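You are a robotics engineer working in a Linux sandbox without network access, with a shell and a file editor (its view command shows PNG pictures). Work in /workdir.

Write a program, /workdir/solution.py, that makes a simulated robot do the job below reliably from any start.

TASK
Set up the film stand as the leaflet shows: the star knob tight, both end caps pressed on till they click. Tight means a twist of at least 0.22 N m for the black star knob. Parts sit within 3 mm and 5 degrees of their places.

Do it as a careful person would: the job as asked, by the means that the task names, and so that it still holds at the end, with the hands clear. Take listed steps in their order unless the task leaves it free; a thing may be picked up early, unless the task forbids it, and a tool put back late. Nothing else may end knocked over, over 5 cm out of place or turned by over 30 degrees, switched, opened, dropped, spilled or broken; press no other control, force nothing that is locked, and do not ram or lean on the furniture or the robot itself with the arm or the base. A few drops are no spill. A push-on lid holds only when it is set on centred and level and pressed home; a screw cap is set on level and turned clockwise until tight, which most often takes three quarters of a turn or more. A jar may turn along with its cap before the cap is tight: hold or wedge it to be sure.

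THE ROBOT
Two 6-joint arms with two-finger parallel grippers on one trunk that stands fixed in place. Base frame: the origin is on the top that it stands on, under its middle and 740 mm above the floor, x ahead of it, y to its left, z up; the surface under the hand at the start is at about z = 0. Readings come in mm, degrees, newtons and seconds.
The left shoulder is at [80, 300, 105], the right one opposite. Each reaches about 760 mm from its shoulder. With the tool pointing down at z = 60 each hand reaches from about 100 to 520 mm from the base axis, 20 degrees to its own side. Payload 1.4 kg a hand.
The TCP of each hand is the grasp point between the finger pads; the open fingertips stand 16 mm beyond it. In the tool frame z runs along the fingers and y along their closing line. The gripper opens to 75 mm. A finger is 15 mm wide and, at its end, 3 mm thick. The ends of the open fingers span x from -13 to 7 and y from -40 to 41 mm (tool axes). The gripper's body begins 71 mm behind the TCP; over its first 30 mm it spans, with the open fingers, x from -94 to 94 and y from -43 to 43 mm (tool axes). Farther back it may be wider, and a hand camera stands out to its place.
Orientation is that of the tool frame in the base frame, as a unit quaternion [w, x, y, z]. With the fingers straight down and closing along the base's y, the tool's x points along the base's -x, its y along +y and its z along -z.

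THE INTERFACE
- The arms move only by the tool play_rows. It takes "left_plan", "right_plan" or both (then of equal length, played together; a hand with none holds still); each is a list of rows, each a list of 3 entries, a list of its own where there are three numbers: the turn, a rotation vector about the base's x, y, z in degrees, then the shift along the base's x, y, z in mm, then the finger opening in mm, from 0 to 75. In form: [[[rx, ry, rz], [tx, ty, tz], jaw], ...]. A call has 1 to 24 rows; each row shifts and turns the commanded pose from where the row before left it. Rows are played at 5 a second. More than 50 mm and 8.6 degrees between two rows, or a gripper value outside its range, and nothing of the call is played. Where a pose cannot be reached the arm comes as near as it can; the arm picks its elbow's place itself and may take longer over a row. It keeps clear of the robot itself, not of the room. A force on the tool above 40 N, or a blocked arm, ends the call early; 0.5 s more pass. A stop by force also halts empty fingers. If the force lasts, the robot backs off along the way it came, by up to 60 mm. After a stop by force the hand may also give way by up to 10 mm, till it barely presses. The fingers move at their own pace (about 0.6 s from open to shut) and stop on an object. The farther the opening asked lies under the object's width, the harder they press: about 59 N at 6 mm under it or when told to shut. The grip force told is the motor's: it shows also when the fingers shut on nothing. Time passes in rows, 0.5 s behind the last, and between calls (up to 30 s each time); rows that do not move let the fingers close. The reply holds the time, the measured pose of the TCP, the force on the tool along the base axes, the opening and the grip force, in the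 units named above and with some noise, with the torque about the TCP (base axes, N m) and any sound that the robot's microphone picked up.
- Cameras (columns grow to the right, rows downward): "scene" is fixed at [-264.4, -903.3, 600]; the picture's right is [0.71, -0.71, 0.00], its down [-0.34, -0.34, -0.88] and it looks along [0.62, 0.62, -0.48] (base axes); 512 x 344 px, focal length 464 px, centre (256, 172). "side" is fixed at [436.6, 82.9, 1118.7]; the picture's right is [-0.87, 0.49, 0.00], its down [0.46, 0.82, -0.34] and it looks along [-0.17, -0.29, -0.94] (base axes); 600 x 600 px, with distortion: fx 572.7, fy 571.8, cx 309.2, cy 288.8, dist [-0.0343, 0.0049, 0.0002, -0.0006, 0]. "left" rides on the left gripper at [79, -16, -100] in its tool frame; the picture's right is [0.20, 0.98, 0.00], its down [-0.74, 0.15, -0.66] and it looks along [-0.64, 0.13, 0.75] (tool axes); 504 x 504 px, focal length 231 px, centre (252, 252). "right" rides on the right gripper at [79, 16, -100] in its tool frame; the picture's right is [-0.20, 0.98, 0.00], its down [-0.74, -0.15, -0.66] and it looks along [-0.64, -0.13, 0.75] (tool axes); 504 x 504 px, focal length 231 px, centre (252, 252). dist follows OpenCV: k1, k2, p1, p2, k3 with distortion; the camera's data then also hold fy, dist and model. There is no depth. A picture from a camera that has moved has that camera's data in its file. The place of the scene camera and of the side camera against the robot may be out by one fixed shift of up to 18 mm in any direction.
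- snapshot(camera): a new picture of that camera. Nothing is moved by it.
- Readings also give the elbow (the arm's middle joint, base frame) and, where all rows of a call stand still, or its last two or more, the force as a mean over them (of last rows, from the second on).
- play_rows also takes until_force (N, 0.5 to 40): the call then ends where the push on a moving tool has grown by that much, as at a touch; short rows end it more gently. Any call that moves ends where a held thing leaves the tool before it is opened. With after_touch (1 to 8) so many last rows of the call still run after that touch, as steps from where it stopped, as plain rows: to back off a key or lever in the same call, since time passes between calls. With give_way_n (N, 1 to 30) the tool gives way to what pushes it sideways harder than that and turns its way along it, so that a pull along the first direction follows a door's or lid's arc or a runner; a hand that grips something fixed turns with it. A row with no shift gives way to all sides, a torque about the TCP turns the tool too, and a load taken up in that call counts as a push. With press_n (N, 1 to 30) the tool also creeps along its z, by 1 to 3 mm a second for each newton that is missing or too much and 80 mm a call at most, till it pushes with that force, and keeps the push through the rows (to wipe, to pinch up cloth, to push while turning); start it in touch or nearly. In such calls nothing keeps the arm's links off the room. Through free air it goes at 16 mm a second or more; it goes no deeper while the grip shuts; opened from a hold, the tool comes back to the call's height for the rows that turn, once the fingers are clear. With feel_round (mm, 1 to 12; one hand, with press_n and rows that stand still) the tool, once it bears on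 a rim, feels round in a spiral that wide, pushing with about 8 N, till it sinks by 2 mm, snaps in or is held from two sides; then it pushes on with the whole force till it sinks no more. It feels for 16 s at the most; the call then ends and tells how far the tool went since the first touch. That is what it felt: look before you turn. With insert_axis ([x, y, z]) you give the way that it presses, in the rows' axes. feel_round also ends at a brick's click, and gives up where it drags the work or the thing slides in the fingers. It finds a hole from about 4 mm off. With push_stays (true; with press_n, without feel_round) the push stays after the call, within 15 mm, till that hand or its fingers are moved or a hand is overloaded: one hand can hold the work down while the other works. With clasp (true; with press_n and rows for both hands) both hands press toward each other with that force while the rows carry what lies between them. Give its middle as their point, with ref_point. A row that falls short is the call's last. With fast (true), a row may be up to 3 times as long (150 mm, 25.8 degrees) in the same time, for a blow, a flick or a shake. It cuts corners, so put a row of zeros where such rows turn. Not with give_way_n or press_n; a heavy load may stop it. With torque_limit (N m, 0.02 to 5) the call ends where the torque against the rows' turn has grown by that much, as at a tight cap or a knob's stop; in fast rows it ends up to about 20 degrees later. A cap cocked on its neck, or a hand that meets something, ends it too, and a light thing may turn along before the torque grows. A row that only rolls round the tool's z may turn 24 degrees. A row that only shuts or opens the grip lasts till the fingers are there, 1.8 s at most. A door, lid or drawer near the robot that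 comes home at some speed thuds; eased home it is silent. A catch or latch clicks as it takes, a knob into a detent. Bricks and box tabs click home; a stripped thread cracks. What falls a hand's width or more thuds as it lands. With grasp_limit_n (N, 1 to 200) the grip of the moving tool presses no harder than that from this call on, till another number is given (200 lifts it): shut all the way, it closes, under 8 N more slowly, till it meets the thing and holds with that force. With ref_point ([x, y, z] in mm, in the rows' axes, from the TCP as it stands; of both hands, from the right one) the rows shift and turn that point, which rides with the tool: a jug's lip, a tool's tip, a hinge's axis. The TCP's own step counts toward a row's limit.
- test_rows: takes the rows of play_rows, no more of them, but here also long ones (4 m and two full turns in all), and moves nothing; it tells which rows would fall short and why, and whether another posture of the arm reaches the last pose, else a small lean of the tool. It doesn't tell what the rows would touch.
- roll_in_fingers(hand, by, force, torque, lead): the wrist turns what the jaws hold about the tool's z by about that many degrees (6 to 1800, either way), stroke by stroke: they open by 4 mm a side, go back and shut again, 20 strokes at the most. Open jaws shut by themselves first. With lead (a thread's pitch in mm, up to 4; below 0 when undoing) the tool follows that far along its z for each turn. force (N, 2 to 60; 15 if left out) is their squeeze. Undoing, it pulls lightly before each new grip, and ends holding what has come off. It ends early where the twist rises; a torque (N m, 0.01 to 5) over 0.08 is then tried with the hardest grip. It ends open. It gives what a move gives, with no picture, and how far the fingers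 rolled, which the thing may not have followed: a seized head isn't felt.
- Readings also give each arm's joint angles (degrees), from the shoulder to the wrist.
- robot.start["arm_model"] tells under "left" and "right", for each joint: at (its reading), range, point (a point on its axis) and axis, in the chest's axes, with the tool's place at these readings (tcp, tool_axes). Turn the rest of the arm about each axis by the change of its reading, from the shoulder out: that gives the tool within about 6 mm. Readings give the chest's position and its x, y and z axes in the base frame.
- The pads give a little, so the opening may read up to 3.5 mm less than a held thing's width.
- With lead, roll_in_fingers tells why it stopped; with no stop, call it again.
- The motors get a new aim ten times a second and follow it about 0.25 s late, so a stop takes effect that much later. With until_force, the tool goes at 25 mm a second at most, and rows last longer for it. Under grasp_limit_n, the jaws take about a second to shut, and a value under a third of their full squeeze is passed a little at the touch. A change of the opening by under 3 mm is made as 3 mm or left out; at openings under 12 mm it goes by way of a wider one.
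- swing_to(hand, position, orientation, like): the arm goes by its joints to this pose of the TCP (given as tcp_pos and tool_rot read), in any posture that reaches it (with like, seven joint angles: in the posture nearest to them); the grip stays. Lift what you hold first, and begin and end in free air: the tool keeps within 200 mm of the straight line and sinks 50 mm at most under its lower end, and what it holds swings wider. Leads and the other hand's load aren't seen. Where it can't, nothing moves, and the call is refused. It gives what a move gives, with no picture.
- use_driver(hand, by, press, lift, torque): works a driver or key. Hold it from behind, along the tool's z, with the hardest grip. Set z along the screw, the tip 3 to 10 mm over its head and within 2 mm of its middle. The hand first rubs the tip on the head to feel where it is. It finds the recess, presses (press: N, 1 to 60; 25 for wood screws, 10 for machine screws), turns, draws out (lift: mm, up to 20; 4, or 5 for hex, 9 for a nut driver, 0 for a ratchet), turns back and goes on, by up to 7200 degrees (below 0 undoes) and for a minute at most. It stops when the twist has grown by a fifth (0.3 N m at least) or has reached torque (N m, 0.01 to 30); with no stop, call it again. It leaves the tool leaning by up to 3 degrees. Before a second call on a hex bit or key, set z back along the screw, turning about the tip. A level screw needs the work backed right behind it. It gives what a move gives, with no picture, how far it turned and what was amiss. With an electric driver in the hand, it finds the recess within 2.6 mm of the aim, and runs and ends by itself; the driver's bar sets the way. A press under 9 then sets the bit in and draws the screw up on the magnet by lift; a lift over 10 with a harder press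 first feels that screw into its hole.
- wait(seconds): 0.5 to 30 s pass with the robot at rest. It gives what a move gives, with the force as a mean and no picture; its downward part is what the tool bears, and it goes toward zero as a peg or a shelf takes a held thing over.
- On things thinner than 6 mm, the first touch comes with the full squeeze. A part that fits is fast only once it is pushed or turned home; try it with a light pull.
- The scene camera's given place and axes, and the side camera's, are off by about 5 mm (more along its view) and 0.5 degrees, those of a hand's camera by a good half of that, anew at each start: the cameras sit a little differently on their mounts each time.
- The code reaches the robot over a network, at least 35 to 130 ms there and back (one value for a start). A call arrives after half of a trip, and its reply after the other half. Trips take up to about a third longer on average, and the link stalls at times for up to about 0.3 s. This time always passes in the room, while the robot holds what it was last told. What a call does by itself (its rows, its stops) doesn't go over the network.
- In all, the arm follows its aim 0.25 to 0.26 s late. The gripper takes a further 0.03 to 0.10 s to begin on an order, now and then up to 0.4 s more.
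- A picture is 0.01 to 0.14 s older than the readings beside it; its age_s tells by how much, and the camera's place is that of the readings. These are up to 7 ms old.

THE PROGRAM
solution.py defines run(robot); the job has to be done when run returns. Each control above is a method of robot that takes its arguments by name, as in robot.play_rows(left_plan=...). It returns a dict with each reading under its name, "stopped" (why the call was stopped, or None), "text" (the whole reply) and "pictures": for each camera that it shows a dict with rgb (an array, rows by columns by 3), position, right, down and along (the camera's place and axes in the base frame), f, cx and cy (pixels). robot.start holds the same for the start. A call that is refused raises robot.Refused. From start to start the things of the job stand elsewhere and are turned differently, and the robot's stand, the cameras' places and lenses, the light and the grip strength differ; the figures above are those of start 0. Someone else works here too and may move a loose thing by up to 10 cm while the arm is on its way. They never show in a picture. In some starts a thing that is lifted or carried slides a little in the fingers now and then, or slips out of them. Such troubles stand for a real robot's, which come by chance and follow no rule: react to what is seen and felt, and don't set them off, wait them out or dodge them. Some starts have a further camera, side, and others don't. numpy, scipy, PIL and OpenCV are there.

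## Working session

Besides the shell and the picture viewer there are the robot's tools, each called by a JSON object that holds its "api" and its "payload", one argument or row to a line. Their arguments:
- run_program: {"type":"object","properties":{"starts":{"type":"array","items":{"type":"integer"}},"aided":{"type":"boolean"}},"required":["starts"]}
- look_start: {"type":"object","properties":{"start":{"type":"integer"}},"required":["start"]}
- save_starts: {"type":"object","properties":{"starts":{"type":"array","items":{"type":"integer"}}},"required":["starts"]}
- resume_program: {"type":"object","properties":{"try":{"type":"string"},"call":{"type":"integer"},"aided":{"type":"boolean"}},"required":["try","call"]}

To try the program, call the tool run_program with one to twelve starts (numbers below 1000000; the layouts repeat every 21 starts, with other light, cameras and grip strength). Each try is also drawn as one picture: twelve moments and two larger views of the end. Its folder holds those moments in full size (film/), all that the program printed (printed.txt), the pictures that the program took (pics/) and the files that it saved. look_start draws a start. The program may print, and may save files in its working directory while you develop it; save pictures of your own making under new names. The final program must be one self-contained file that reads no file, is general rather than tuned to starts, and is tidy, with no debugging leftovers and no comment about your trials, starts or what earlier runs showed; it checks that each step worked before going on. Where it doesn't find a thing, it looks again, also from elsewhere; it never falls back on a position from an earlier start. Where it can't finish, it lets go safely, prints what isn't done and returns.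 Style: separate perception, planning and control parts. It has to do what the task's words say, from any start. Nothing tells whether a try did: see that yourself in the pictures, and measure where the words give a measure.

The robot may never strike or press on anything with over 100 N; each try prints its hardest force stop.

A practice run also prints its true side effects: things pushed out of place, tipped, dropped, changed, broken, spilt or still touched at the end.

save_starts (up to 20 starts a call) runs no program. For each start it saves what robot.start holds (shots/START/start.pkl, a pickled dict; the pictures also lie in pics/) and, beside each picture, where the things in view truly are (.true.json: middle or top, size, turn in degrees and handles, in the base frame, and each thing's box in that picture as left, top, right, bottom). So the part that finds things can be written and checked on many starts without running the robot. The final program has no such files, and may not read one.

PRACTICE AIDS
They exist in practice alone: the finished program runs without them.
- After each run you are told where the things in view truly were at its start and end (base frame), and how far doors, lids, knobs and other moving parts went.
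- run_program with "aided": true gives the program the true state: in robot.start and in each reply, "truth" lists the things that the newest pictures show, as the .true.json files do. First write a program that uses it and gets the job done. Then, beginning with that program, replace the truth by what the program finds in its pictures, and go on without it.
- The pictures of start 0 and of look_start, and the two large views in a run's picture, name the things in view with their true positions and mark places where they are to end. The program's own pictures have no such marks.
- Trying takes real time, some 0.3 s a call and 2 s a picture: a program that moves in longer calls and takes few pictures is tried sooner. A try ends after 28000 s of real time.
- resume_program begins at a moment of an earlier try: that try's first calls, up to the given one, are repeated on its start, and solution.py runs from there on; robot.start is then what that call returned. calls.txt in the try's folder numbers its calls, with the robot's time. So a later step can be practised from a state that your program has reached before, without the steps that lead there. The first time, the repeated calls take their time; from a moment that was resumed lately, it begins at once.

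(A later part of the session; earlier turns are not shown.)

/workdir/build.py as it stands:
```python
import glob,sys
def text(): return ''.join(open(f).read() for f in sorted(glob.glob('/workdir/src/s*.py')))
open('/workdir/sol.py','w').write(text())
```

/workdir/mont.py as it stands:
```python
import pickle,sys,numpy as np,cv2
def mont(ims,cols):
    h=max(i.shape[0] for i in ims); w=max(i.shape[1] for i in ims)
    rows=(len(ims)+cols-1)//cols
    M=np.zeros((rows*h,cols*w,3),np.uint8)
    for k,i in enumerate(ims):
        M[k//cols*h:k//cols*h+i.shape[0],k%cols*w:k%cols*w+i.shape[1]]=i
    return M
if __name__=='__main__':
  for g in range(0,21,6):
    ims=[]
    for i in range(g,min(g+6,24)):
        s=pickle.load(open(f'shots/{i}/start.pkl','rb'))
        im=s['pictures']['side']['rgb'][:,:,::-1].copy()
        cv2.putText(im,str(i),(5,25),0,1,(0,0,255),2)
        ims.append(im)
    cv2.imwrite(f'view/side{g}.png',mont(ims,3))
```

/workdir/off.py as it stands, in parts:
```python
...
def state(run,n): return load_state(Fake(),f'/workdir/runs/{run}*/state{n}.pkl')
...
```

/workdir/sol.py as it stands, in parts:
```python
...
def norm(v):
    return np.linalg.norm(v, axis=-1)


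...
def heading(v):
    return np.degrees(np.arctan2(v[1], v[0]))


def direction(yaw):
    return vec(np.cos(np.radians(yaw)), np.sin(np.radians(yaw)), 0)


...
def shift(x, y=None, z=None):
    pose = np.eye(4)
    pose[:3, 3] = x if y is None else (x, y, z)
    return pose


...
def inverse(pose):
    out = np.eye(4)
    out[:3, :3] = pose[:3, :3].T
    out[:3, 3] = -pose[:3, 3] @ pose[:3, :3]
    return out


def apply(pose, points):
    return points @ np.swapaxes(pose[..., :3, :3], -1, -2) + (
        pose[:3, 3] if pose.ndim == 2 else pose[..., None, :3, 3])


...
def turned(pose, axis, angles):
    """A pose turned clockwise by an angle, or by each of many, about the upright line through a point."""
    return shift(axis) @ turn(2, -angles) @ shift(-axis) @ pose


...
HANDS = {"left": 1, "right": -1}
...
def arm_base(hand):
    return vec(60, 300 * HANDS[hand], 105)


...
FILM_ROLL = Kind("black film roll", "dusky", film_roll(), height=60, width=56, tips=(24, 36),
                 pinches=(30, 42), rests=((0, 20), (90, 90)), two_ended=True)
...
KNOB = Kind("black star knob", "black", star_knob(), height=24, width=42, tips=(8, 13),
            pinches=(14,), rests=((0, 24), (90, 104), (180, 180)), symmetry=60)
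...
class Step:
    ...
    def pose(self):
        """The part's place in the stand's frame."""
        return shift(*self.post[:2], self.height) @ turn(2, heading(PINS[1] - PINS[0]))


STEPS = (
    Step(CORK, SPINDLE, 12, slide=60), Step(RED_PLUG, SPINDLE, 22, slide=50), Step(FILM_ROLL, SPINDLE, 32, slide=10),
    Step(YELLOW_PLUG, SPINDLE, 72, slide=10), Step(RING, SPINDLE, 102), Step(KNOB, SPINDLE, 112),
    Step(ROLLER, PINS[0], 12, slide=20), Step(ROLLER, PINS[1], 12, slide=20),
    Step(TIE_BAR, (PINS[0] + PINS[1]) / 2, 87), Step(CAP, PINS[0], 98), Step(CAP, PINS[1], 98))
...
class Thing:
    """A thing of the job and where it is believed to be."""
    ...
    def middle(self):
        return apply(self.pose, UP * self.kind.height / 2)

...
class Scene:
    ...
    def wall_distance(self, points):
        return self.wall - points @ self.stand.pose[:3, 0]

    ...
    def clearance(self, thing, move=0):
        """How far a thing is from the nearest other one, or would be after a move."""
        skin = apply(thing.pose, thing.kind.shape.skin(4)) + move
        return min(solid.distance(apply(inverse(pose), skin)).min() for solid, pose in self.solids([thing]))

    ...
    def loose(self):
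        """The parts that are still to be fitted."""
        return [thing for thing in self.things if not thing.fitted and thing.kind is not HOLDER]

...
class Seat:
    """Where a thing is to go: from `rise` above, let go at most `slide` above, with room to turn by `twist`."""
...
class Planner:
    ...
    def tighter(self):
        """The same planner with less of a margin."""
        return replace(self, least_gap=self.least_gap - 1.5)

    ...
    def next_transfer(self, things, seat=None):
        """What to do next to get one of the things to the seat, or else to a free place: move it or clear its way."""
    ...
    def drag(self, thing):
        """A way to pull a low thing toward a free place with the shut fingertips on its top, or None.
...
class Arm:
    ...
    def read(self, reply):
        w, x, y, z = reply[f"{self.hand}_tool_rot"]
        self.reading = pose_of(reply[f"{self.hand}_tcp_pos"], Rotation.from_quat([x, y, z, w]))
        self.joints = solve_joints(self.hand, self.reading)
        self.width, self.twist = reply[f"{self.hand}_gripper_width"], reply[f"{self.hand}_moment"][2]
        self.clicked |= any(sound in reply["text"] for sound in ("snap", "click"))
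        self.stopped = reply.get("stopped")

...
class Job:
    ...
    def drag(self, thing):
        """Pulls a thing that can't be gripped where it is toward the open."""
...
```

{"api": "run_program", "payload": {
  "starts": [600,602,606,608]
}}

```text
start 600: the program ran to its end; ended at 523 s after 288 calls; force stops 0; side effects: none; picture: runs/062_start600/film.png
truly, at the start (base frame, mm): cork brake disc middle [496.0, 259.0, 5.0], turned 18.0 degrees; red core plug middle [304.0, 263.0, 15.0], turned 29.0 degrees; black film roll middle [516.0, 453.0, 30.0], turned 21.0 degrees; yellow core plug middle [520.0, 126.0, 15.0], turned 78.0 degrees; steel pressure ring middle [365.0, 400.0, 5.0], turned -62.0 degrees; white guide roller middle [237.0, -84.0, 50.0], turned 148.0 degrees; white guide roller middle [387.0, 39.0, 38.0], turned 32.0 degrees; tie bar middle [181.0, 239.0, 5.0], turned -159.0 degrees; black star knob middle [347.0, -225.0, 12.0], turned -49.0 degrees; green end cap middle [217.0, 51.0, 8.0], turned 42.0 degrees; green end cap middle [137.0, 33.0, 8.0], turned -146.0 degrees; roller holder middle [216.0, -72.0, 20.0], turned -136.0 degrees; leaflet middle [585.0, -51.0, 133.0], turned -134.0 degrees
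truly, at the end (base frame, mm): cork brake disc middle [403.0, 162.0, 17.0], turned 5.0 degrees; red core plug middle [403.0, 163.0, 37.0], turned 5.0 degrees; black film roll middle [403.0, 163.0, 62.0], turned -15.0 degrees; yellow core plug middle [403.0, 163.0, 87.0], turned 50.0 degrees; steel pressure ring middle [404.0, 163.0, 107.0], turned -97.0 degrees; white guide roller middle [237.0, -84.0, 50.0], turned 148.0 degrees; white guide roller middle [387.0, 39.0, 38.0], turned 32.0 degrees; tie bar middle [181.0, 239.0, 5.0], turned -159.0 degrees; black star knob middle [403.0, 163.0, 124.0], turned 15.0 degrees; green end cap middle [217.0, 51.0, 8.0], turned 42.0 degrees; green end cap middle [137.0, 33.0, 8.0], turned -146.0 degrees; roller holder middle [216.0, -72.0, 20.0], turned -136.0 degrees
free [0.09 0.04 0.12 0.05 0.13 0.06 0.04 0.05 0.11 0.04 0.04] last [ 0.   -0.02 -0.02  0.01 -0.15  0.27  0.32  0.45  0.56]
left undo [-0.03 -0.42 -0.3  -0.26 -0.22 -0.19 -0.09 -0.08 -0.11 -0.04 -0.04 -0.02 -0.05 -0.03 -0.04 -0.02]
Can't finish: measured. Not fitted: black star knob, white guide roller, white guide roller, tie bar, green end cap, green end cap.

start 602: the program ran to its end; ended at 571 s after 307 calls; force stops 0; side effects: none; picture: runs/062_start602/film.png
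truly, at the start (base frame, mm): cork brake disc middle [442.0, 46.0, 5.0], turned 152.0 degrees; red core plug middle [429.0, 146.0, 15.0], turned 39.0 degrees; black film roll middle [231.0, 114.0, 30.0], turned 87.0 degrees; yellow core plug middle [146.0, -104.0, 15.0], turned -95.0 degrees; steel pressure ring middle [284.0, -95.0, 5.0], turned -143.0 degrees; white guide roller middle [458.0, -163.0, 38.0], turned 3.0 degrees; white guide roller middle [376.0, -312.0, 50.0], turned 154.0 degrees; tie bar middle [522.0, -667.0, 5.0], turned 80.0 degrees; black star knob middle [393.0, -595.0, 12.0], turned 19.0 degrees; green end cap middle [390.0, -101.0, 8.0], turned 38.0 degrees; green end cap middle [244.0, -446.0, 8.0], turned -37.0 degrees; roller holder middle [420.0, -485.0, 20.0], turned -90.0 degrees
truly, at the end (base frame, mm): cork brake disc middle [370.0, -200.0, 17.0], turned 121.0 degrees; red core plug middle [369.0, -200.0, 37.0], turned 0.0 degrees; black film roll middle [370.0, -200.0, 62.0], turned 30.0 degrees; yellow core plug middle [370.0, -199.0, 87.0], turned -150.0 degrees; steel pressure ring middle [371.0, -201.0, 107.0], turned -175.0 degrees; white guide roller middle [458.0, -163.0, 38.0], turned 3.0 degrees; white guide roller middle [376.0, -312.0, 50.0], turned 154.0 degrees; tie bar middle [522.0, -667.0, 5.0], turned 80.0 degrees; black star knob middle [370.0, -200.0, 124.0], turned -167.0 degrees; green end cap middle [390.0, -101.0, 8.0], turned 38.0 degrees; green end cap middle [244.0, -446.0, 8.0], turned -37.0 degrees; roller holder middle [420.0, -485.0, 20.0], turned -90.0 degrees; leaflet middle [622.0, -282.0, 133.0], turned -92.0 degrees
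free [0.05 0.05 0.05 0.05 0.07 0.07 0.07 0.06 0.05 0.05 0.03] last [-0.01 -0.05 -0.01 -0.1   0.16  0.28  0.35  0.45  0.53]
right undo [-0.09 -0.42 -0.37 -0.31 -0.2  -0.14 -0.15 -0.11 -0.08 -0.08 -0.04 -0.1  -0.05 -0.03 -0.1  -0.06 -0.05 -0.05 -0.06 -0.08 -0.06 -0.05 -0.05]
Can't finish: measured. Not fitted: black star knob, white guide roller, white guide roller, tie bar, green end cap, green end cap.

start 606: the program ran to its end; ended at 561 s after 293 calls; force stops 0; side effects: none; picture: runs/062_start606/film.png
truly, at the start (base frame, mm): cork brake disc middle [356.0, 434.0, 5.0], turned 73.0 degrees; red core plug middle [437.0, 541.0, 15.0], turned 108.0 degrees; black film roll middle [228.0, 291.0, 30.0], turned 10.0 degrees; yellow core plug middle [314.0, 626.0, 15.0], turned -132.0 degrees; steel pressure ring middle [470.0, 359.0, 5.0], turned 171.0 degrees; white guide roller middle [487.0, -15.0, 38.0], turned 134.0 degrees; white guide roller middle [391.0, 110.0, 38.0], turned 65.0 degrees; tie bar middle [248.0, 148.0, 5.0], turned 153.0 degrees; black star knob middle [406.0, -153.0, 12.0], turned -151.0 degrees; green end cap middle [495.0, 168.0, 8.0], turned -10.0 degrees; green end cap middle [260.0, 42.0, 8.0], turned 40.0 degrees; leaflet middle [630.0, 191.0, 133.0], turned -94.0 degrees; roller holder middle [420.0, 15.0, 20.0], turned -90.0 degrees
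truly, at the end (base frame, mm): cork brake disc middle [370.0, 300.0, 17.0], turned 63.0 degrees; red core plug middle [370.0, 299.0, 37.0], turned 71.0 degrees; black film roll middle [369.0, 299.0, 62.0], turned -21.0 degrees; yellow core plug middle [370.0, 299.0, 87.0], turned 172.0 degrees; steel pressure ring middle [369.0, 301.0, 107.0], turned -171.0 degrees; white guide roller middle [487.0, -15.0, 38.0], turned 134.0 degrees; white guide roller middle [391.0, 110.0, 38.0], turned 65.0 degrees; tie bar middle [248.0, 148.0, 5.0], turned 153.0 degrees; black star knob middle [370.0, 300.0, 124.0], turned -76.0 degrees; green end cap middle [495.0, 168.0, 8.0], turned -10.0 degrees; green end cap middle [260.0, 42.0, 8.0], turned 40.0 degrees; roller holder middle [420.0, 15.0, 20.0], turned -90.0 degrees; leaflet middle [630.0, 191.0, 133.0], turned -94.0 degrees
Setback: the cork brake disc is not where it was.
free [0.06 0.09 0.09 0.08 0.11 0.09 0.07 0.06 0.1  0.06 0.06] last [ 0.07 -0.1   0.27  0.31  0.32  0.37  0.4   0.5   0.84]
left undo [-0.13 -0.47 -0.44 -0.33 -0.28 -0.31 -0.26 -0.13 -0.15 -0.16 -0.15 -0.11 -0.12 -0.15 -0.11 -0.07 -0.09 -0.05 -0.05 -0.01 -0.08 -0.02 -0.08 -0.08]
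Can't finish: measured. Not fitted: black star knob, white guide roller, white guide roller, tie bar, green end cap, green end cap.

start 608: the program ran to its end; ended at 622 s after 327 calls; force stops 0; side effects: none; picture: runs/062_start608/film.png
truly, at the start (base frame, mm): cork brake disc middle [283.0, -61.0, 5.0], turned -166.0 degrees; red core plug middle [106.0, -58.0, 15.0], turned 118.0 degrees; black film roll middle [254.0, 177.0, 30.0], turned 20.0 degrees; yellow core plug middle [481.0, -165.0, 15.0], turned 96.0 degrees; steel pressure ring middle [456.0, 5.0, 5.0], turned 119.0 degrees; white guide roller middle [319.0, -266.0, 50.0], turned 156.0 degrees; white guide roller middle [484.0, -467.0, 38.0], turned -26.0 degrees; tie bar middle [182.0, -386.0, 5.0], turned -109.0 degrees; black star knob middle [448.0, -588.0, 12.0], turned 10.0 degrees; green end cap middle [223.0, -272.0, 8.0], turned -108.0 degrees; green end cap middle [261.0, -477.0, 8.0], turned -15.0 degrees; roller holder middle [420.0, -485.0, 20.0], turned -90.0 degrees
truly, at the end (base frame, mm): cork brake disc middle [370.0, -200.0, 17.0], turned 158.0 degrees; red core plug middle [369.0, -200.0, 37.0], turned 67.0 degrees; black film roll middle [370.0, -200.0, 62.0], turned -52.0 degrees; yellow core plug middle [370.0, -201.0, 87.0], turned 29.0 degrees; steel pressure ring middle [369.0, -201.0, 107.0], turned 93.0 degrees; white guide roller middle [319.0, -266.0, 50.0], turned 156.0 degrees; white guide roller middle [484.0, -467.0, 38.0], turned -26.0 degrees; tie bar middle [182.0, -386.0, 5.0], turned -109.0 degrees; black star knob middle [370.0, -200.0, 124.0], turned 149.0 degrees; green end cap middle [223.0, -272.0, 8.0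], turned -108.0 degrees; green end cap middle [261.0, -477.0, 8.0], turned -15.0 degrees; roller holder middle [420.0, -485.0, 20.0], turned -90.0 degrees; leaflet middle [629.0, -272.0, 133.0], turned -90.0 degrees
Setback: the black film roll has slid in the fingers.
free [ 0.04  0.06  0.06  0.    0.05  0.01 -0.06  0.09  0.05  0.08  0.04] last [ 0.04 -0.03  0.02 -0.07  0.23  0.29  0.37  0.42  0.54]
right undo [-0.02 -0.4  -0.33 -0.31 -0.22 -0.15 -0.09 -0.13 -0.11 -0.1  -0.08 -0.11 -0.11 -0.08 -0.02 -0.04 -0.05 -0.02 -0.08 -0.08 -0.04 -0.06 -0.03 -0.08]
Can't finish: measured. Not fitted: black star knob, white guide roller, white guide roller, tie bar, green end cap, green end cap.
```

```bash
cd /workdir; cat > t77.py <<'EOF'
# Monte Carlo with the whole planner: next part moved by up to 100 mm
from off import *
import re,time,io
_F=open('/dev/null','w'); out=sys.stdout
runs=sys.argv[2:]; N=int(sys.argv[1])
for run in runs:
    log=open(glob.glob(f'runs/{run}*/log.txt')[0]).read()
    ns=[int(m[1]) for m in re.finditer(r"\[(\d+) \d+s\] STATE (survey|fitted)",log)]
    rng=np.random.default_rng(int(run[-3:])+5)
    for n in ns[:-1]:
        J,_=state(run,n); S=J.scene; k=sum(t.fitted for t in S.things); step=STEPS[k]
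        ts=[t for t in S.loose() if t.kind is step.kind]
        if not ts or k in (6,9): continue
        seat = Seat(S.stand.pose @ step.pose, step.depth + J.HOVER, step.slide, twist=J.STROKE * (step.kind is KNOB), on_post=True)
        t=ts[0]; p0=t.pose.copy(); ok=0; tot=0
        for i in range(N*(3 if step.kind is FILM_ROLL else 1)):
            for _ in range(50):
                t.pose=shift(direction(rng.uniform(0,360))*rng.uniform(50,100))@turned(p0,Thing(t.kind,p0).middle,rng.uniform(-30,30))
                t.pose[2,3]-=t.bottom-max(0,t.kind.shape.corners[:,2].min()) if t.bottom>5 else 0
                if S.clearance(t)>6 and S.wall_distance(t.middle)>50 and t.middle[0]>20: break
            else: continue
            tot+=1; t0=time.time()
            if J.planner.next_transfer(ts,seat) or J.planner.tighter.next_transfer(ts,seat): ok+=1; continue
            d=J.planner.drag(t)
            print('HARD',run,n,t.kind.name.split()[-2:],t.middle.round(),'yaw',round(heading(t.pose[:,0])),'leaf',apply(inverse(S.leaflet.pose),t.middle)[:2].round(),'clear',round(S.clearance(t)),'reach',round(min(norm((t.middle-arm_base(h))[:2]) for h in HANDS)),'drag' if d else 'NONE',round(time.time()-t0),flush=True)
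        print('N',run,step.kind.name,ok,tot,flush=True)
EOF
export OMP_NUM_THREADS=1 OPENBLAS_NUM_THREADS=1; python build.py
A=""; for s in 600 601 602 603 604 605 606 607 608 609 610; do A="$A 061_start$s"; done
B="061_start611"; for s in 402 403 404 405 406 407 408 409 410; do B="$B 057_start$s"; done
(timeout 3000 python -W ignore t77.py 4 $A > o1 2>&1 & sleep 2; timeout 3000 python -W ignore t77.py 4 $B > o2 2>&1; wait); grep -h "^N" o1 o2 | awk '{a+=$(NF-1); b+=$NF} END {print a,b}'; grep -h "^HARD\|Error" o1 o2 | cut -c1-170; grep -c "^N" o1 o2
```

```text
Still running in the background as job /tmp/bash_jobs.1000/aed1bcd8e012 (pid 2301).
```

```bash
cd /workdir; grep -h "^N" o1 o2 | awk '{a+=$(NF-1); b+=$NF} END {print a,b}'; grep -h "^HARD\|Error" o1 o2 | cut -c1-170; grep -c "^N" o1 o2
```

```text
654 664
HARD 061_start602 330 ['tie', 'bar'] [ 606. -685.    5.] yaw -123 leaf [408.  -7.] clear 142 reach 669 drag 60
HARD 061_start602 330 ['tie', 'bar'] [ 615. -641.    5.] yaw -107 leaf [364.   1.] clear 110 reach 651 drag 60
HARD 061_start603 136 ['pressure', 'ring'] [745. 436.   5.] yaw -143 leaf [-479. -182.] clear 253 reach 699 drag 102
HARD 061_start603 136 ['pressure', 'ring'] [744. 448.   5.] yaw -160 leaf [-488. -190.] clear 262 reach 700 drag 100
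HARD 061_start603 347 ['tie', 'bar'] [296. -84.   5.] yaw -138 leaf [ 207. -157.] clear 6 reach 320 drag 205
HARD 061_start603 347 ['tie', 'bar'] [340. -96.   5.] yaw -133 leaf [ 187. -117.] clear 8 reach 346 drag 168
HARD 061_start605 359 ['end', 'cap'] [ 767. -410.    8.] yaw -37 leaf [ 361. -119.] clear 132 reach 716 drag 38
HARD 057_start402 170 ['star', 'knob'] [ 690. -245.   12.] yaw -47 leaf [ 232. -130.] clear 12 reach 632 drag 88
HARD 057_start407 136 ['pressure', 'ring'] [788. 253.   5.] yaw -179 leaf [-419.  -48.] clear 193 reach 730 drag 101
HARD 057_start407 136 ['pressure', 'ring'] [722. 416.   5.] yaw 172 leaf [-467. -217.] clear 241 reach 672 drag 112
HARD 057_start407 136 ['pressure', 'ring'] [773. 316.   5.] yaw 160 leaf [-446. -107.] clear 220 reach 713 drag 105
o1:53
o2:83
```

```bash
cd /workdir; grep -h "^N" o1 o2 | awk '{a+=$(NF-1); b+=$NF} END {print a,b}'; grep -h "^HARD\|Error" o1 o2 | cut -c1-170 | tail -n +7; grep -c "^N" o1 o2
```

```text
873 888
HARD 061_start605 359 ['end', 'cap'] [ 767. -410.    8.] yaw -37 leaf [ 361. -119.] clear 132 reach 716 drag 38
HARD 061_start605 359 ['end', 'cap'] [ 740. -463.    8.] yaw -37 leaf [ 385. -174.] clear 150 reach 699 drag 39
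HARD 061_start607 87 ['core', 'plug'] [795. 309.  15.] yaw 89 leaf [-360. -104.] clear 123 reach 735 drag 101
HARD 061_start607 87 ['core', 'plug'] [795. 361.  15.] yaw 113 leaf [-394. -144.] clear 102 reach 737 drag 104
HARD 061_start608 322 ['tie', 'bar'] [ 141. -329.    5.] yaw -93 leaf [  58. -488.] clear 29 reach 86 drag 111
HARD 057_start402 170 ['star', 'knob'] [ 690. -245.   12.] yaw -47 leaf [ 232. -130.] clear 12 reach 632 drag 88
HARD 057_start407 136 ['pressure', 'ring'] [788. 253.   5.] yaw -179 leaf [-419.  -48.] clear 193 reach 730 drag 101
HARD 057_start407 136 ['pressure', 'ring'] [722. 416.   5.] yaw 172 leaf [-467. -217.] clear 241 reach 672 drag 112
HARD 057_start407 136 ['pressure', 'ring'] [773. 316.   5.] yaw 160 leaf [-446. -107.] clear 220 reach 713 drag 105
o1:99
o2:83
```

```bash
cd /workdir; python build.py; cp sol.py solution.py; cp sol.py final_v2.py; rm -rf src_v6; cp -r src src_v6; python -c "import solution"; awk 'length>120' solution.py | wc -l; grep -n "open(\|pickle\|imwrite\|truth\|print(\|TODO\|start [0-9]" solution.py; sed -n 1,60p solution.py; md5sum solution.py
```

```text
0
1876:        print(f"Setback: {setback}.")
2354:        print(f"Can't finish: {trouble}. Not fitted: {', '.join(step.kind.name for step in steps)}.")
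"""Sets up the film stand as its leaflet shows.

Units are millimetres, degrees, newtons and seconds; a pose is a 4 x 4 matrix.
The file has six parts: geometry, models, perception, planning, control and the task.
"""
import itertools
from contextlib import contextmanager
from dataclasses import dataclass, field, replace
from functools import lru_cache, partial

import cv2
import numpy as np
from scipy import ndimage
from scipy.cluster.vq import kmeans, vq
from scipy.linalg import block_diag
from scipy.spatial import ConvexHull
from scipy.spatial.transform import Rotation


# ======================================================================================
# Geometry and the arms' kinematics
# ======================================================================================

UP = np.array([0.0, 0.0, 1.0])


def vec(*values):
    return np.array(values, float)


def norm(v):
    return np.linalg.norm(v, axis=-1)


def wrap(angle, period=360.0):
    return (angle + period / 2) % period - period / 2


def heading(v):
    return np.degrees(np.arctan2(v[1], v[0]))


def direction(yaw):
    return vec(np.cos(np.radians(yaw)), np.sin(np.radians(yaw)), 0)


def angle_between(a, b):
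    return np.degrees(np.arccos(np.clip(a @ b / (norm(a) * norm(b)), -1, 1)))


def shift(x, y=None, z=None):
    pose = np.eye(4)
    pose[:3, 3] = x if y is None else (x, y, z)
    return pose


def turn(axis, angle):
    """A rotation about the x (0), y (1) or z (2) axis; many at once for many angles."""
    a = np.radians(angle)
    pose = np.zeros(np.shape(a) + (4, 4))
6e5f4e35866650439f5717b37aa51651  solution.py
```

{"api": "run_program", "payload": {
  "starts": [700,701,702,703,704,705,706,707,708,709,710,711]
}}

```text
start 700: the program ran to its end; ended at 859 s after 454 calls; force stops 0; side effects: none; picture: runs/063_start700/film.png
truly, at the start (base frame, mm): cork brake disc middle [154.0, 244.0, 5.0], turned 149.0 degrees; red core plug middle [567.0, 380.0, 15.0], turned 168.0 degrees; black film roll middle [236.0, 386.0, 30.0], turned 152.0 degrees; yellow core plug middle [348.0, 461.0, 15.0], turned -113.0 degrees; steel pressure ring middle [515.0, 200.0, 5.0], turned -170.0 degrees; white guide roller middle [139.0, -53.0, 38.0], turned -176.0 degrees; white guide roller middle [134.0, 37.0, 38.0], turned 150.0 degrees; tie bar middle [159.0, 125.0, 5.0], turned 128.0 degrees; black star knob middle [206.0, -175.0, 12.0], turned 138.0 degrees; green end cap middle [305.0, 323.0, 8.0], turned 86.0 degrees; green end cap middle [263.0, 241.0, 8.0], turned 103.0 degrees; leaflet middle [503.0, -37.0, 133.0], turned -130.0 degrees; roller holder middle [237.0, -4.0, 20.0], turned -135.0 degrees
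truly, at the end (base frame, mm): cork brake disc middle [403.0, 234.0, 17.0], turned -138.0 degrees; red core plug middle [403.0, 233.0, 37.0], turned 156.0 degrees; black film roll middle [402.0, 233.0, 62.0], turned 102.0 degrees; yellow core plug middle [402.0, 233.0, 87.0], turned -145.0 degrees; steel pressure ring middle [402.0, 234.0, 107.0], turned 134.0 degrees; white guide roller middle [326.0, 127.0, 50.0], turned -138.0 degrees; white guide roller middle [328.0, 187.0, 50.0], turned -168.0 degrees; tie bar middle [327.0, 157.0, 92.0], turned 87.0 degrees; black star knob middle [403.0, 233.0, 124.0], turned 135.0 degrees; green end cap middle [329.0, 187.0, 106.0], turned 62.0 degrees; green end cap middle [325.0, 127.0, 106.0], turned 25.0 degrees; roller holder middle [237.0, -4.0, 20.0], turned -135.0 degrees; leaflet middle [503.0, -37.0, 133.0], turned -130.0 degrees
Setback: the black star knob is not where it was.
Setback: the white guide roller slipped out of the fingers.

start 701: the program ran to its end; ended at 707 s after 399 calls; force stops 0; side effects: none; picture: runs/063_start701/film.png
truly, at the start (base frame, mm): cork brake disc middle [497.0, 212.0, 5.0], turned -64.0 degrees; red core plug middle [551.0, 451.0, 15.0], turned -34.0 degrees; black film roll middle [269.0, 306.0, 30.0], turned 176.0 degrees; yellow core plug middle [469.0, 383.0, 15.0], turned -2.0 degrees; steel pressure ring middle [711.0, 321.0, 5.0], turned -166.0 degrees; white guide roller middle [264.0, -35.0, 38.0], turned -113.0 degrees; white guide roller middle [157.0, 218.0, 38.0], turned -58.0 degrees; tie bar middle [68.0, 141.0, 5.0], turned 152.0 degrees; black star knob middle [-2.0, -165.0, 12.0], turned 23.0 degrees; green end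 cap middle [222.0, 202.0, 8.0], turned -63.0 degrees; green end cap middle [120.0, 25.0, 8.0], turned -82.0 degrees; roller holder middle [166.0, -74.0, 20.0], turned -135.0 degrees; leaflet middle [488.0, -42.0, 133.0], turned -142.0 degrees
truly, at the end (base frame, mm): cork brake disc middle [332.0, 162.0, 17.0], turned -87.0 degrees; red core plug middle [332.0, 163.0, 37.0], turned -85.0 degrees; black film roll middle [332.0, 163.0, 62.0], turned 126.0 degrees; yellow core plug middle [332.0, 163.0, 87.0], turned -47.0 degrees; steel pressure ring middle [332.0, 163.0, 107.0], turned 129.0 degrees; white guide roller middle [258.0, 117.0, 50.0], turned -87.0 degrees; white guide roller middle [255.0, 56.0, 50.0], turned -97.0 degrees; tie bar middle [256.0, 87.0, 92.0], turned 87.0 degrees; black star knob middle [332.0, 163.0, 124.0], turned -2.0 degrees; green end cap middle [255.0, 57.0, 106.0], turned -142.0 degrees; green end cap middle [258.0, 117.0, 106.0], turned -54.0 degrees; roller holder middle [166.0, -74.0, 20.0], turned -135.0 degrees; leaflet middle [488.0, -42.0, 133.0], turned -142.0 degrees

start 702: the program ran to its end; ended at 973 s after 544 calls; force stops 0; side effects: none; picture: runs/063_start702/film.png
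truly, at the start (base frame, mm): cork brake disc middle [307.0, 352.0, 5.0], turned -75.0 degrees; red core plug middle [533.0, 378.0, 15.0], turned 163.0 degrees; black film roll middle [189.0, 223.0, 30.0], turned -35.0 degrees; yellow core plug middle [653.0, 429.0, 15.0], turned 151.0 degrees; steel pressure ring middle [388.0, 308.0, 5.0], turned 59.0 degrees; white guide roller middle [221.0, 81.0, 38.0], turned -36.0 degrees; white guide roller middle [61.0, 171.0, 48.0], turned 85.0 degrees; tie bar middle [30.0, 143.0, 5.0], turned -135.0 degrees; black star knob middle [84.0, -78.0, 12.0], turned 113.0 degrees; green end cap middle [178.0, 34.0, 8.0], turned -158.0 degrees; green end cap middle [238.0, -130.0, 8.0], turned 179.0 degrees; roller holder middle [202.0, -39.0, 20.0], turned -135.0 degrees; leaflet middle [527.0, -28.0, 133.0], turned -134.0 degrees
truly, at the end (base frame, mm): cork brake disc middle [368.0, 197.0, 17.0], turned -106.0 degrees; red core plug middle [367.0, 198.0, 37.0], turned 134.0 degrees; black film roll middle [368.0, 199.0, 62.0], turned -76.0 degrees; yellow core plug middle [368.0, 199.0, 87.0], turned 178.0 degrees; steel pressure ring middle [368.0, 199.0, 107.0], turned 8.0 degrees; white guide roller middle [293.0, 152.0, 50.0], turned -2.0 degrees; white guide roller middle [290.0, 92.0, 50.0], turned 111.0 degrees; tie bar middle [292.0, 122.0, 92.0], turned -93.0 degrees; black star knob middle [368.0, 198.0, 124.0], turned -47.0 degrees; green end cap middle [290.0, 92.0, 106.0], turned -97.0 degrees; green end cap middle [293.0, 152.0, 106.0], turned 104.0 degrees; roller holder middle [202.0, -39.0, 20.0], turned -135.0 degrees; leaflet middle [527.0, -28.0, 133.0], turned -134.0 degrees
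Setback: the black film roll slipped out of the fingers.
Setback: the black star knob is not where it was.
Setback: the green end cap slipped out of the fingers.

start 703: the program ran to its end; ended at 910 s after 476 calls; force stops 0; side effects: none; picture: runs/063_start703/film.png
truly, at the start (base frame, mm): cork brake disc middle [234.0, -355.0, 5.0], turned -84.0 degrees; red core plug middle [106.0, 68.0, 15.0], turned -79.0 degrees; black film roll middle [279.0, -7.0, 30.0], turned 137.0 degrees; yellow core plug middle [82.0, -82.0, 15.0], turned 162.0 degrees; steel pressure ring middle [371.0, 68.0, 5.0], turned 123.0 degrees; white guide roller middle [257.0, -227.0, 11.0], turned -45.0 degrees; white guide roller middle [639.0, -408.0, 38.0], turned 73.0 degrees; tie bar middle [460.0, -433.0, 5.0], turned -159.0 degrees; black star knob middle [531.0, -468.0, 12.0], turned -38.0 degrees; green end cap middle [386.0, -406.0, 8.0], turned -13.0 degrees; green end cap middle [527.0, -376.0, 8.0], turned 124.0 degrees; roller holder middle [569.0, -329.0, 20.0], turned -45.0 degrees; leaflet middle [616.0, -106.0, 133.0], turned -41.0 degrees
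truly, at the end (base frame, mm): cork brake disc middle [332.0, -162.0, 17.0], turned -4.0 degrees; red core plug middle [332.0, -163.0, 37.0], turned -136.0 degrees; black film roll middle [332.0, -163.0, 62.0], turned 112.0 degrees; yellow core plug middle [332.0, -162.0, 87.0], turned 180.0 degrees; steel pressure ring middle [332.0, -163.0, 107.0], turned 101.0 degrees; white guide roller middle [438.0, -240.0, 50.0], turned -117.0 degrees; white guide roller middle [378.0, -237.0, 50.0], turned 49.0 degrees; tie bar middle [408.0, -239.0, 92.0], turned 176.0 degrees; black star knob middle [332.0, -163.0, 124.0], turned 61.0 degrees; green end cap middle [378.0, -237.0, 106.0], turned 18.0 degrees; green end cap middle [438.0, -240.0, 106.0], turned 85.0 degrees; roller holder middle [569.0, -329.0, 20.0], turned -45.0 degrees
Setback: the fingers did not get the white guide roller.

start 704: the program ran to its end; ended at 673 s after 373 calls; force stops 0; side effects: none; picture: runs/063_start704/film.png
truly, at the start (base frame, mm): cork brake disc middle [318.0, 544.0, 5.0], turned 53.0 degrees; red core plug middle [196.0, 286.0, 15.0], turned -39.0 degrees; black film roll middle [488.0, 206.0, 30.0], turned 71.0 degrees; yellow core plug middle [505.0, 428.0, 15.0], turned -92.0 degrees; steel pressure ring middle [478.0, 355.0, 5.0], turned -102.0 degrees; white guide roller middle [368.0, 84.0, 38.0], turned -19.0 degrees; white guide roller middle [204.0, 89.0, 38.0], turned -64.0 degrees; tie bar middle [189.0, 110.0, 5.0], turned 21.0 degrees; black star knob middle [454.0, -112.0, 12.0], turned -44.0 degrees; green end cap middle [297.0, 292.0, 8.0], turned -57.0 degrees; green end cap middle [337.0, -107.0, 8.0], turned 31.0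 degrees; leaflet middle [658.0, 209.0, 133.0], turned -91.0 degrees; roller holder middle [420.0, 15.0, 20.0], turned -90.0 degrees
truly, at the end (base frame, mm): cork brake disc middle [370.0, 299.0, 17.0], turned 7.0 degrees; red core plug middle [369.0, 300.0, 37.0], turned -82.0 degrees; black film roll middle [369.0, 300.0, 62.0], turned 79.0 degrees; yellow core plug middle [370.0, 300.0, 87.0], turned -110.0 degrees; steel pressure ring middle [370.0, 299.0, 107.0], turned -82.0 degrees; white guide roller middle [350.0, 216.0, 50.0], turned -33.0 degrees; white guide roller middle [390.0, 171.0, 50.0], turned -29.0 degrees; tie bar middle [370.0, 193.0, 92.0], turned -48.0 degrees; black star knob middle [370.0, 300.0, 124.0], turned -49.0 degrees; green end cap middle [390.0, 170.0, 106.0], turned -72.0 degrees; green end cap middle [350.0, 215.0, 106.0], turned 67.0 degrees; roller holder middle [420.0, 15.0, 20.0], turned -90.0 degrees

start 705: the program ran to its end; ended at 435 s after 224 calls; force stops 0; side effects: none; picture: runs/063_start705/film.png
truly, at the start (base frame, mm): cork brake disc middle [496.0, 259.0, 5.0], turned 18.0 degrees; red core plug middle [304.0, 263.0, 15.0], turned 29.0 degrees; black film roll middle [516.0, 453.0, 30.0], turned 21.0 degrees; yellow core plug middle [520.0, 126.0, 15.0], turned 78.0 degrees; steel pressure ring middle [365.0, 400.0, 5.0], turned -62.0 degrees; white guide roller middle [237.0, -84.0, 50.0], turned 148.0 degrees; white guide roller middle [387.0, 39.0, 38.0], turned 32.0 degrees; tie bar middle [181.0, 239.0, 5.0], turned -159.0 degrees; black star knob middle [347.0, -225.0, 12.0], turned -49.0 degrees; green end cap middle [217.0, 51.0, 8.0], turned 42.0 degrees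; green end cap middle [137.0, 33.0, 8.0], turned -146.0 degrees; roller holder middle [216.0, -72.0, 20.0], turned -136.0 degrees; leaflet middle [585.0, -51.0, 133.0], turned -134.0 degrees
truly, at the end (base frame, mm): cork brake disc middle [403.0, 162.0, 17.0], turned 6.0 degrees; red core plug middle [402.0, 162.0, 37.0], turned 20.0 degrees; black film roll middle [403.0, 163.0, 62.0], turned -15.0 degrees; yellow core plug middle [403.0, 163.0, 87.0], turned 51.0 degrees; steel pressure ring middle [403.0, 162.0, 107.0], turned -128.0 degrees; white guide roller middle [237.0, -84.0, 50.0], turned 148.0 degrees; white guide roller middle [387.0, 39.0, 38.0], turned 32.0 degrees; tie bar middle [181.0, 239.0, 5.0], turned -159.0 degrees; black star knob middle [436.0, -148.0, 15.0], turned -43.0 degrees; green end cap middle [217.0, 51.0, 8.0], turned 42.0 degrees; green end cap middle [137.0, 33.0, 8.0], turned -146.0 degrees; roller holder middle [216.0, -72.0, 20.0], turned -136.0 degrees
Setback: the steel pressure ring is not where it was.
Setback: the black star knob slipped out of the fingers.
Can't finish: the black star knob was not found. Not fitted: black star knob, white guide roller, white guide roller, tie bar, green end cap, green end cap.

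start 706: the program ran to its end; ended at 844 s after 462 calls; force stops 0; side effects: none; picture: runs/063_start706/film.png
truly, at the start (base frame, mm): cork brake disc middle [227.0, 266.0, 5.0], turned 145.0 degrees; red core plug middle [330.0, 409.0, 15.0], turned -174.0 degrees; black film roll middle [352.0, 547.0, 30.0], turned 76.0 degrees; yellow core plug middle [234.0, 474.0, 15.0], turned 76.0 degrees; steel pressure ring middle [454.0, 564.0, 5.0], turned -147.0 degrees; white guide roller middle [350.0, -160.0, 38.0], turned 111.0 degrees; white guide roller middle [363.0, 10.0, 11.0], turned 109.0 degrees; tie bar middle [480.0, -89.0, 5.0], turned -9.0 degrees; black star knob middle [221.0, 141.0, 12.0], turned -62.0 degrees; green end cap middle [281.0, 141.0, 8.0], turned 96.0 degrees; green end cap middle [326.0, -43.0, 8.0], turned -72.0 degrees; roller holder middle [427.0, 33.0, 20.0], turned -72.0 degrees
truly, at the end (base frame, mm): cork brake disc middle [370.0, 300.0, 17.0], turned 123.0 degrees; red core plug middle [370.0, 300.0, 37.0], turned 131.0 degrees; black film roll middle [370.0, 299.0, 62.0], turned 31.0 degrees; yellow core plug middle [370.0, 300.0, 87.0], turned 15.0 degrees; steel pressure ring middle [369.0, 300.0, 107.0], turned 175.0 degrees; white guide roller middle [351.0, 215.0, 50.0], turned -99.0 degrees; white guide roller middle [390.0, 169.0, 50.0], turned -124.0 degrees; tie bar middle [370.0, 192.0, 92.0], turned 132.0 degrees; black star knob middle [370.0, 300.0, 124.0], turned 30.0 degrees; green end cap middle [390.0, 170.0, 106.0], turned 98.0 degrees; green end cap middle [350.0, 215.0, 106.0], turned -36.0 degrees; leaflet middle [605.0, 282.0, 133.0], turned -94.0 degrees;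 roller holder middle [427.0, 33.0, 20.0], turned -72.0 degrees
Setback: the yellow core plug is not where it was.
Setback: the white guide roller slipped out of the fingers.

start 707: the program ran to its end; ended at 644 s after 368 calls; force stops 0; side effects: none; picture: runs/063_start707/film.png
truly, at the start (base frame, mm): cork brake disc middle [442.0, 46.0, 5.0], turned 152.0 degrees; red core plug middle [429.0, 146.0, 15.0], turned 39.0 degrees; black film roll middle [231.0, 114.0, 30.0], turned 87.0 degrees; yellow core plug middle [146.0, -104.0, 15.0], turned -95.0 degrees; steel pressure ring middle [284.0, -95.0, 5.0], turned -143.0 degrees; white guide roller middle [458.0, -163.0, 38.0], turned 3.0 degrees; white guide roller middle [376.0, -312.0, 50.0], turned 154.0 degrees; tie bar middle [522.0, -667.0, 5.0], turned 80.0 degrees; black star knob middle [393.0, -595.0, 12.0], turned 19.0 degrees; green end cap middle [390.0, -101.0, 8.0], turned 38.0 degrees; green end cap middle [244.0, -446.0, 8.0], turned -37.0 degrees; roller holder middle [420.0, -485.0, 20.0], turned -90.0 degrees
truly, at the end (base frame, mm): cork brake disc middle [370.0, -201.0, 17.0], turned 117.0 degrees; red core plug middle [370.0, -201.0, 37.0], turned 1.0 degrees; black film roll middle [370.0, -201.0, 62.0], turned 31.0 degrees; yellow core plug middle [370.0, -201.0, 87.0], turned -135.0 degrees; steel pressure ring middle [369.0, -200.0, 107.0], turned -175.0 degrees; white guide roller middle [350.0, -285.0, 50.0], turned -42.0 degrees; white guide roller middle [390.0, -329.0, 50.0], turned -147.0 degrees; tie bar middle [370.0, -307.0, 92.0], turned 131.0 degrees; black star knob middle [370.0, -200.0, 124.0], turned 82.0 degrees; green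 end cap middle [350.0, -285.0, 106.0], turned 5.0 degrees; green end cap middle [390.0, -330.0, 106.0], turned -1.0 degrees; roller holder middle [420.0, -485.0, 20.0], turned -90.0 degrees; leaflet middle [622.0, -282.0, 133.0], turned -92.0 degrees

start 708: the program ran to its end; ended at 690 s after 392 calls; force stops 0; side effects: none; picture: runs/063_start708/film.png
truly, at the start (base frame, mm): cork brake disc middle [322.0, 265.0, 5.0], turned 102.0 degrees; red core plug middle [535.0, 234.0, 15.0], turned 157.0 degrees; black film roll middle [587.0, 314.0, 30.0], turned -175.0 degrees; yellow core plug middle [241.0, 365.0, 15.0], turned -54.0 degrees; steel pressure ring middle [646.0, 420.0, 5.0], turned 8.0 degrees; white guide roller middle [132.0, -103.0, 38.0], turned 8.0 degrees; white guide roller middle [91.0, -50.0, 38.0], turned 30.0 degrees; tie bar middle [360.0, -19.0, 5.0], turned 30.0 degrees; black star knob middle [314.0, -189.0, 12.0], turned 99.0 degrees; green end cap middle [431.0, 36.0, 8.0], turned -139.0 degrees; green end cap middle [176.0, -178.0, 8.0], turned 137.0 degrees; roller holder middle [237.0, -74.0, 20.0], turned -135.0 degrees; leaflet middle [553.0, -40.0, 133.0], turned -132.0 degrees
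truly, at the end (base frame, mm): cork brake disc middle [403.0, 163.0, 17.0], turned 90.0 degrees; red core plug middle [402.0, 163.0, 37.0], turned 102.0 degrees; black film roll middle [403.0, 163.0, 62.0], turned 166.0 degrees; yellow core plug middle [403.0, 163.0, 87.0], turned -123.0 degrees; steel pressure ring middle [403.0, 163.0, 107.0], turned -21.0 degrees; white guide roller middle [329.0, 116.0, 50.0], turned 54.0 degrees; white guide roller middle [326.0, 57.0, 50.0], turned 67.0 degrees; tie bar middle [327.0, 87.0, 92.0], turned -93.0 degrees; black star knob middle [403.0, 163.0, 124.0], turned -106.0 degrees; green end cap middle [329.0, 117.0, 106.0], turned 148.0 degrees; green end cap middle [325.0, 57.0, 106.0], turned 177.0 degrees; roller holder middle [237.0, -74.0, 20.0], turned -135.0 degrees

start 709: the program ran to its end; ended at 1270 s after 542 calls; force stops 0; side effects: none; picture: runs/063_start709/film.png
truly, at the start (base frame, mm): cork brake disc middle [482.0, 83.0, 5.0], turned 116.0 degrees; red core plug middle [651.0, 247.0, 15.0], turned -156.0 degrees; black film roll middle [436.0, 418.0, 30.0], turned -16.0 degrees; yellow core plug middle [284.0, 227.0, 15.0], turned -117.0 degrees; steel pressure ring middle [533.0, 390.0, 5.0], turned -151.0 degrees; white guide roller middle [113.0, -113.0, 38.0], turned -106.0 degrees; white guide roller middle [277.0, 95.0, 50.0], turned -74.0 degrees; tie bar middle [166.0, 188.0, 5.0], turned -180.0 degrees; black star knob middle [290.0, -229.0, 12.0], turned 156.0 degrees; green end cap middle [106.0, 105.0, 8.0], turned -134.0 degrees; green end cap middle [339.0, -41.0, 8.0], turned -180.0 degrees; roller holder middle [237.0, -74.0, 20.0], turned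 -135.0 degrees; leaflet middle [563.0, -69.0, 133.0], turned -136.0 degrees
truly, at the end (base frame, mm): cork brake disc middle [403.0, 163.0, 17.0], turned 93.0 degrees; red core plug middle [402.0, 162.0, 37.0], turned -169.0 degrees; black film roll middle [403.0, 162.0, 62.0], turned -54.0 degrees; yellow core plug middle [402.0, 162.0, 87.0], turned -118.0 degrees; steel pressure ring middle [402.0, 162.0, 107.0], turned 149.0 degrees; white guide roller middle [325.0, 57.0, 50.0], turned -72.0 degrees; white guide roller middle [329.0, 116.0, 50.0], turned 12.0 degrees; tie bar middle [326.0, 87.0, 92.0], turned 87.0 degrees; black star knob middle [403.0, 163.0, 124.0], turned -167.0 degrees; green end cap middle [305.0, 255.0, 8.0], turned 25.0 degrees; green end cap middle [329.0, 117.0, 106.0], turned -178.0 degrees; roller holder middle [229.0, -76.0, 20.0], turned -129.0 degrees; leaflet middle [563.0, -69.0, 133.0], turned -136.0 degrees
Setback: the black film roll has slid in the fingers.
Setback: the steel pressure ring is not where it was.
Setback: the green end cap slipped out of the fingers.
Setback: the green end cap is not where it was.
Setback: the green end cap lies the other way round.
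Setback: the green end cap can't be taken as planned.
Setback: the green end cap is not where it was.
Setback: the green end cap lies the other way round.
Setback: the green end cap is not where it was.
Setback: the green end cap lies the other way round.
Setback: the green end cap is not where it was.
Setback: the green end cap lies the other way round.
Can't finish: the green end cap could not be fitted. Not fitted: green end cap.

start 710: the program ran to its end; ended at 698 s after 407 calls; force stops 0; side effects: none; picture: runs/063_start710/film.png
truly, at the start (base frame, mm): cork brake disc middle [236.0, -126.0, 5.0], turned 140.0 degrees; red core plug middle [163.0, -214.0, 15.0], turned -84.0 degrees; black film roll middle [164.0, 25.0, 30.0], turned 127.0 degrees; yellow core plug middle [394.0, -49.0, 15.0], turned -46.0 degrees; steel pressure ring middle [185.0, -77.0, 5.0], turned -168.0 degrees; white guide roller middle [352.0, -188.0, 50.0], turned -68.0 degrees; white guide roller middle [478.0, -190.0, 38.0], turned 83.0 degrees; tie bar middle [249.0, -260.0, 5.0], turned 4.0 degrees; black star knob middle [565.0, -538.0, 12.0], turned -82.0 degrees; green end cap middle [481.0, -352.0, 8.0], turned 17.0 degrees; green end cap middle [700.0, -390.0, 8.0], turned 78.0 degrees; roller holder middle [569.0, -329.0, 20.0], turned -45.0 degrees; leaflet middle [632.0, -58.0, 133.0], turned -51.0 degrees
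truly, at the end (base frame, mm): cork brake disc middle [332.0, -163.0, 17.0], turned 47.0 degrees; red core plug middle [332.0, -162.0, 37.0], turned -50.0 degrees; black film roll middle [332.0, -163.0, 62.0], turned 82.0 degrees; yellow core plug middle [332.0, -163.0, 87.0], turned -56.0 degrees; steel pressure ring middle [332.0, -163.0, 107.0], turned 156.0 degrees; white guide roller middle [379.0, -237.0, 50.0], turned 163.0 degrees; white guide roller middle [438.0, -240.0, 50.0], turned 124.0 degrees; tie bar middle [409.0, -239.0, 92.0], turned -3.0 degrees; black star knob middle [332.0, -163.0, 124.0], turned -45.0 degrees; green end cap middle [378.0, -237.0, 106.0], turned 36.0 degrees; green end cap middle [438.0, -240.0, 106.0], turned 68.0 degrees; roller holder middle [569.0, -329.0, 20.0], turned -45.0 degrees

start 711: the program ran to its end; ended at 667 s after 403 calls; force stops 0; side effects: none; picture: runs/063_start711/film.png
truly, at the start (base frame, mm): cork brake disc middle [356.0, 434.0, 5.0], turned 73.0 degrees; red core plug middle [437.0, 541.0, 15.0], turned 108.0 degrees; black film roll middle [228.0, 291.0, 30.0], turned 10.0 degrees; yellow core plug middle [314.0, 626.0, 15.0], turned -132.0 degrees; steel pressure ring middle [470.0, 359.0, 5.0], turned 171.0 degrees; white guide roller middle [487.0, -15.0, 38.0], turned 134.0 degrees; white guide roller middle [391.0, 110.0, 38.0], turned 65.0 degrees; tie bar middle [248.0, 148.0, 5.0], turned 153.0 degrees; black star knob middle [406.0, -153.0, 12.0], turned -151.0 degrees; green end cap middle [495.0, 168.0, 8.0], turned -10.0 degrees; green end cap middle [260.0, 42.0, 8.0], turned 40.0 degrees; leaflet middle [630.0, 191.0, 133.0], turned -94.0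 degrees; roller holder middle [420.0, 15.0, 20.0], turned -90.0 degrees
truly, at the end (base frame, mm): cork brake disc middle [370.0, 300.0, 17.0], turned 44.0 degrees; red core plug middle [370.0, 299.0, 37.0], turned 71.0 degrees; black film roll middle [370.0, 299.0, 62.0], turned -21.0 degrees; yellow core plug middle [369.0, 300.0, 87.0], turned 172.0 degrees; steel pressure ring middle [369.0, 299.0, 107.0], turned -171.0 degrees; white guide roller middle [390.0, 170.0, 50.0], turned -180.0 degrees; white guide roller middle [349.0, 215.0, 50.0], turned 61.0 degrees; tie bar middle [370.0, 192.0, 92.0], turned 132.0 degrees; black star knob middle [370.0, 300.0, 124.0], turned -120.0 degrees; green end cap middle [390.0, 170.0, 106.0], turned 62.0 degrees; green end cap middle [350.0, 215.0, 106.0], turned 99.0 degrees; roller holder middle [420.0, 15.0, 20.0], turned -90.0 degrees; leaflet middle [630.0, 191.0, 133.0], turned -94.0 degrees
Setback: the green end cap slipped out of the fingers.
```

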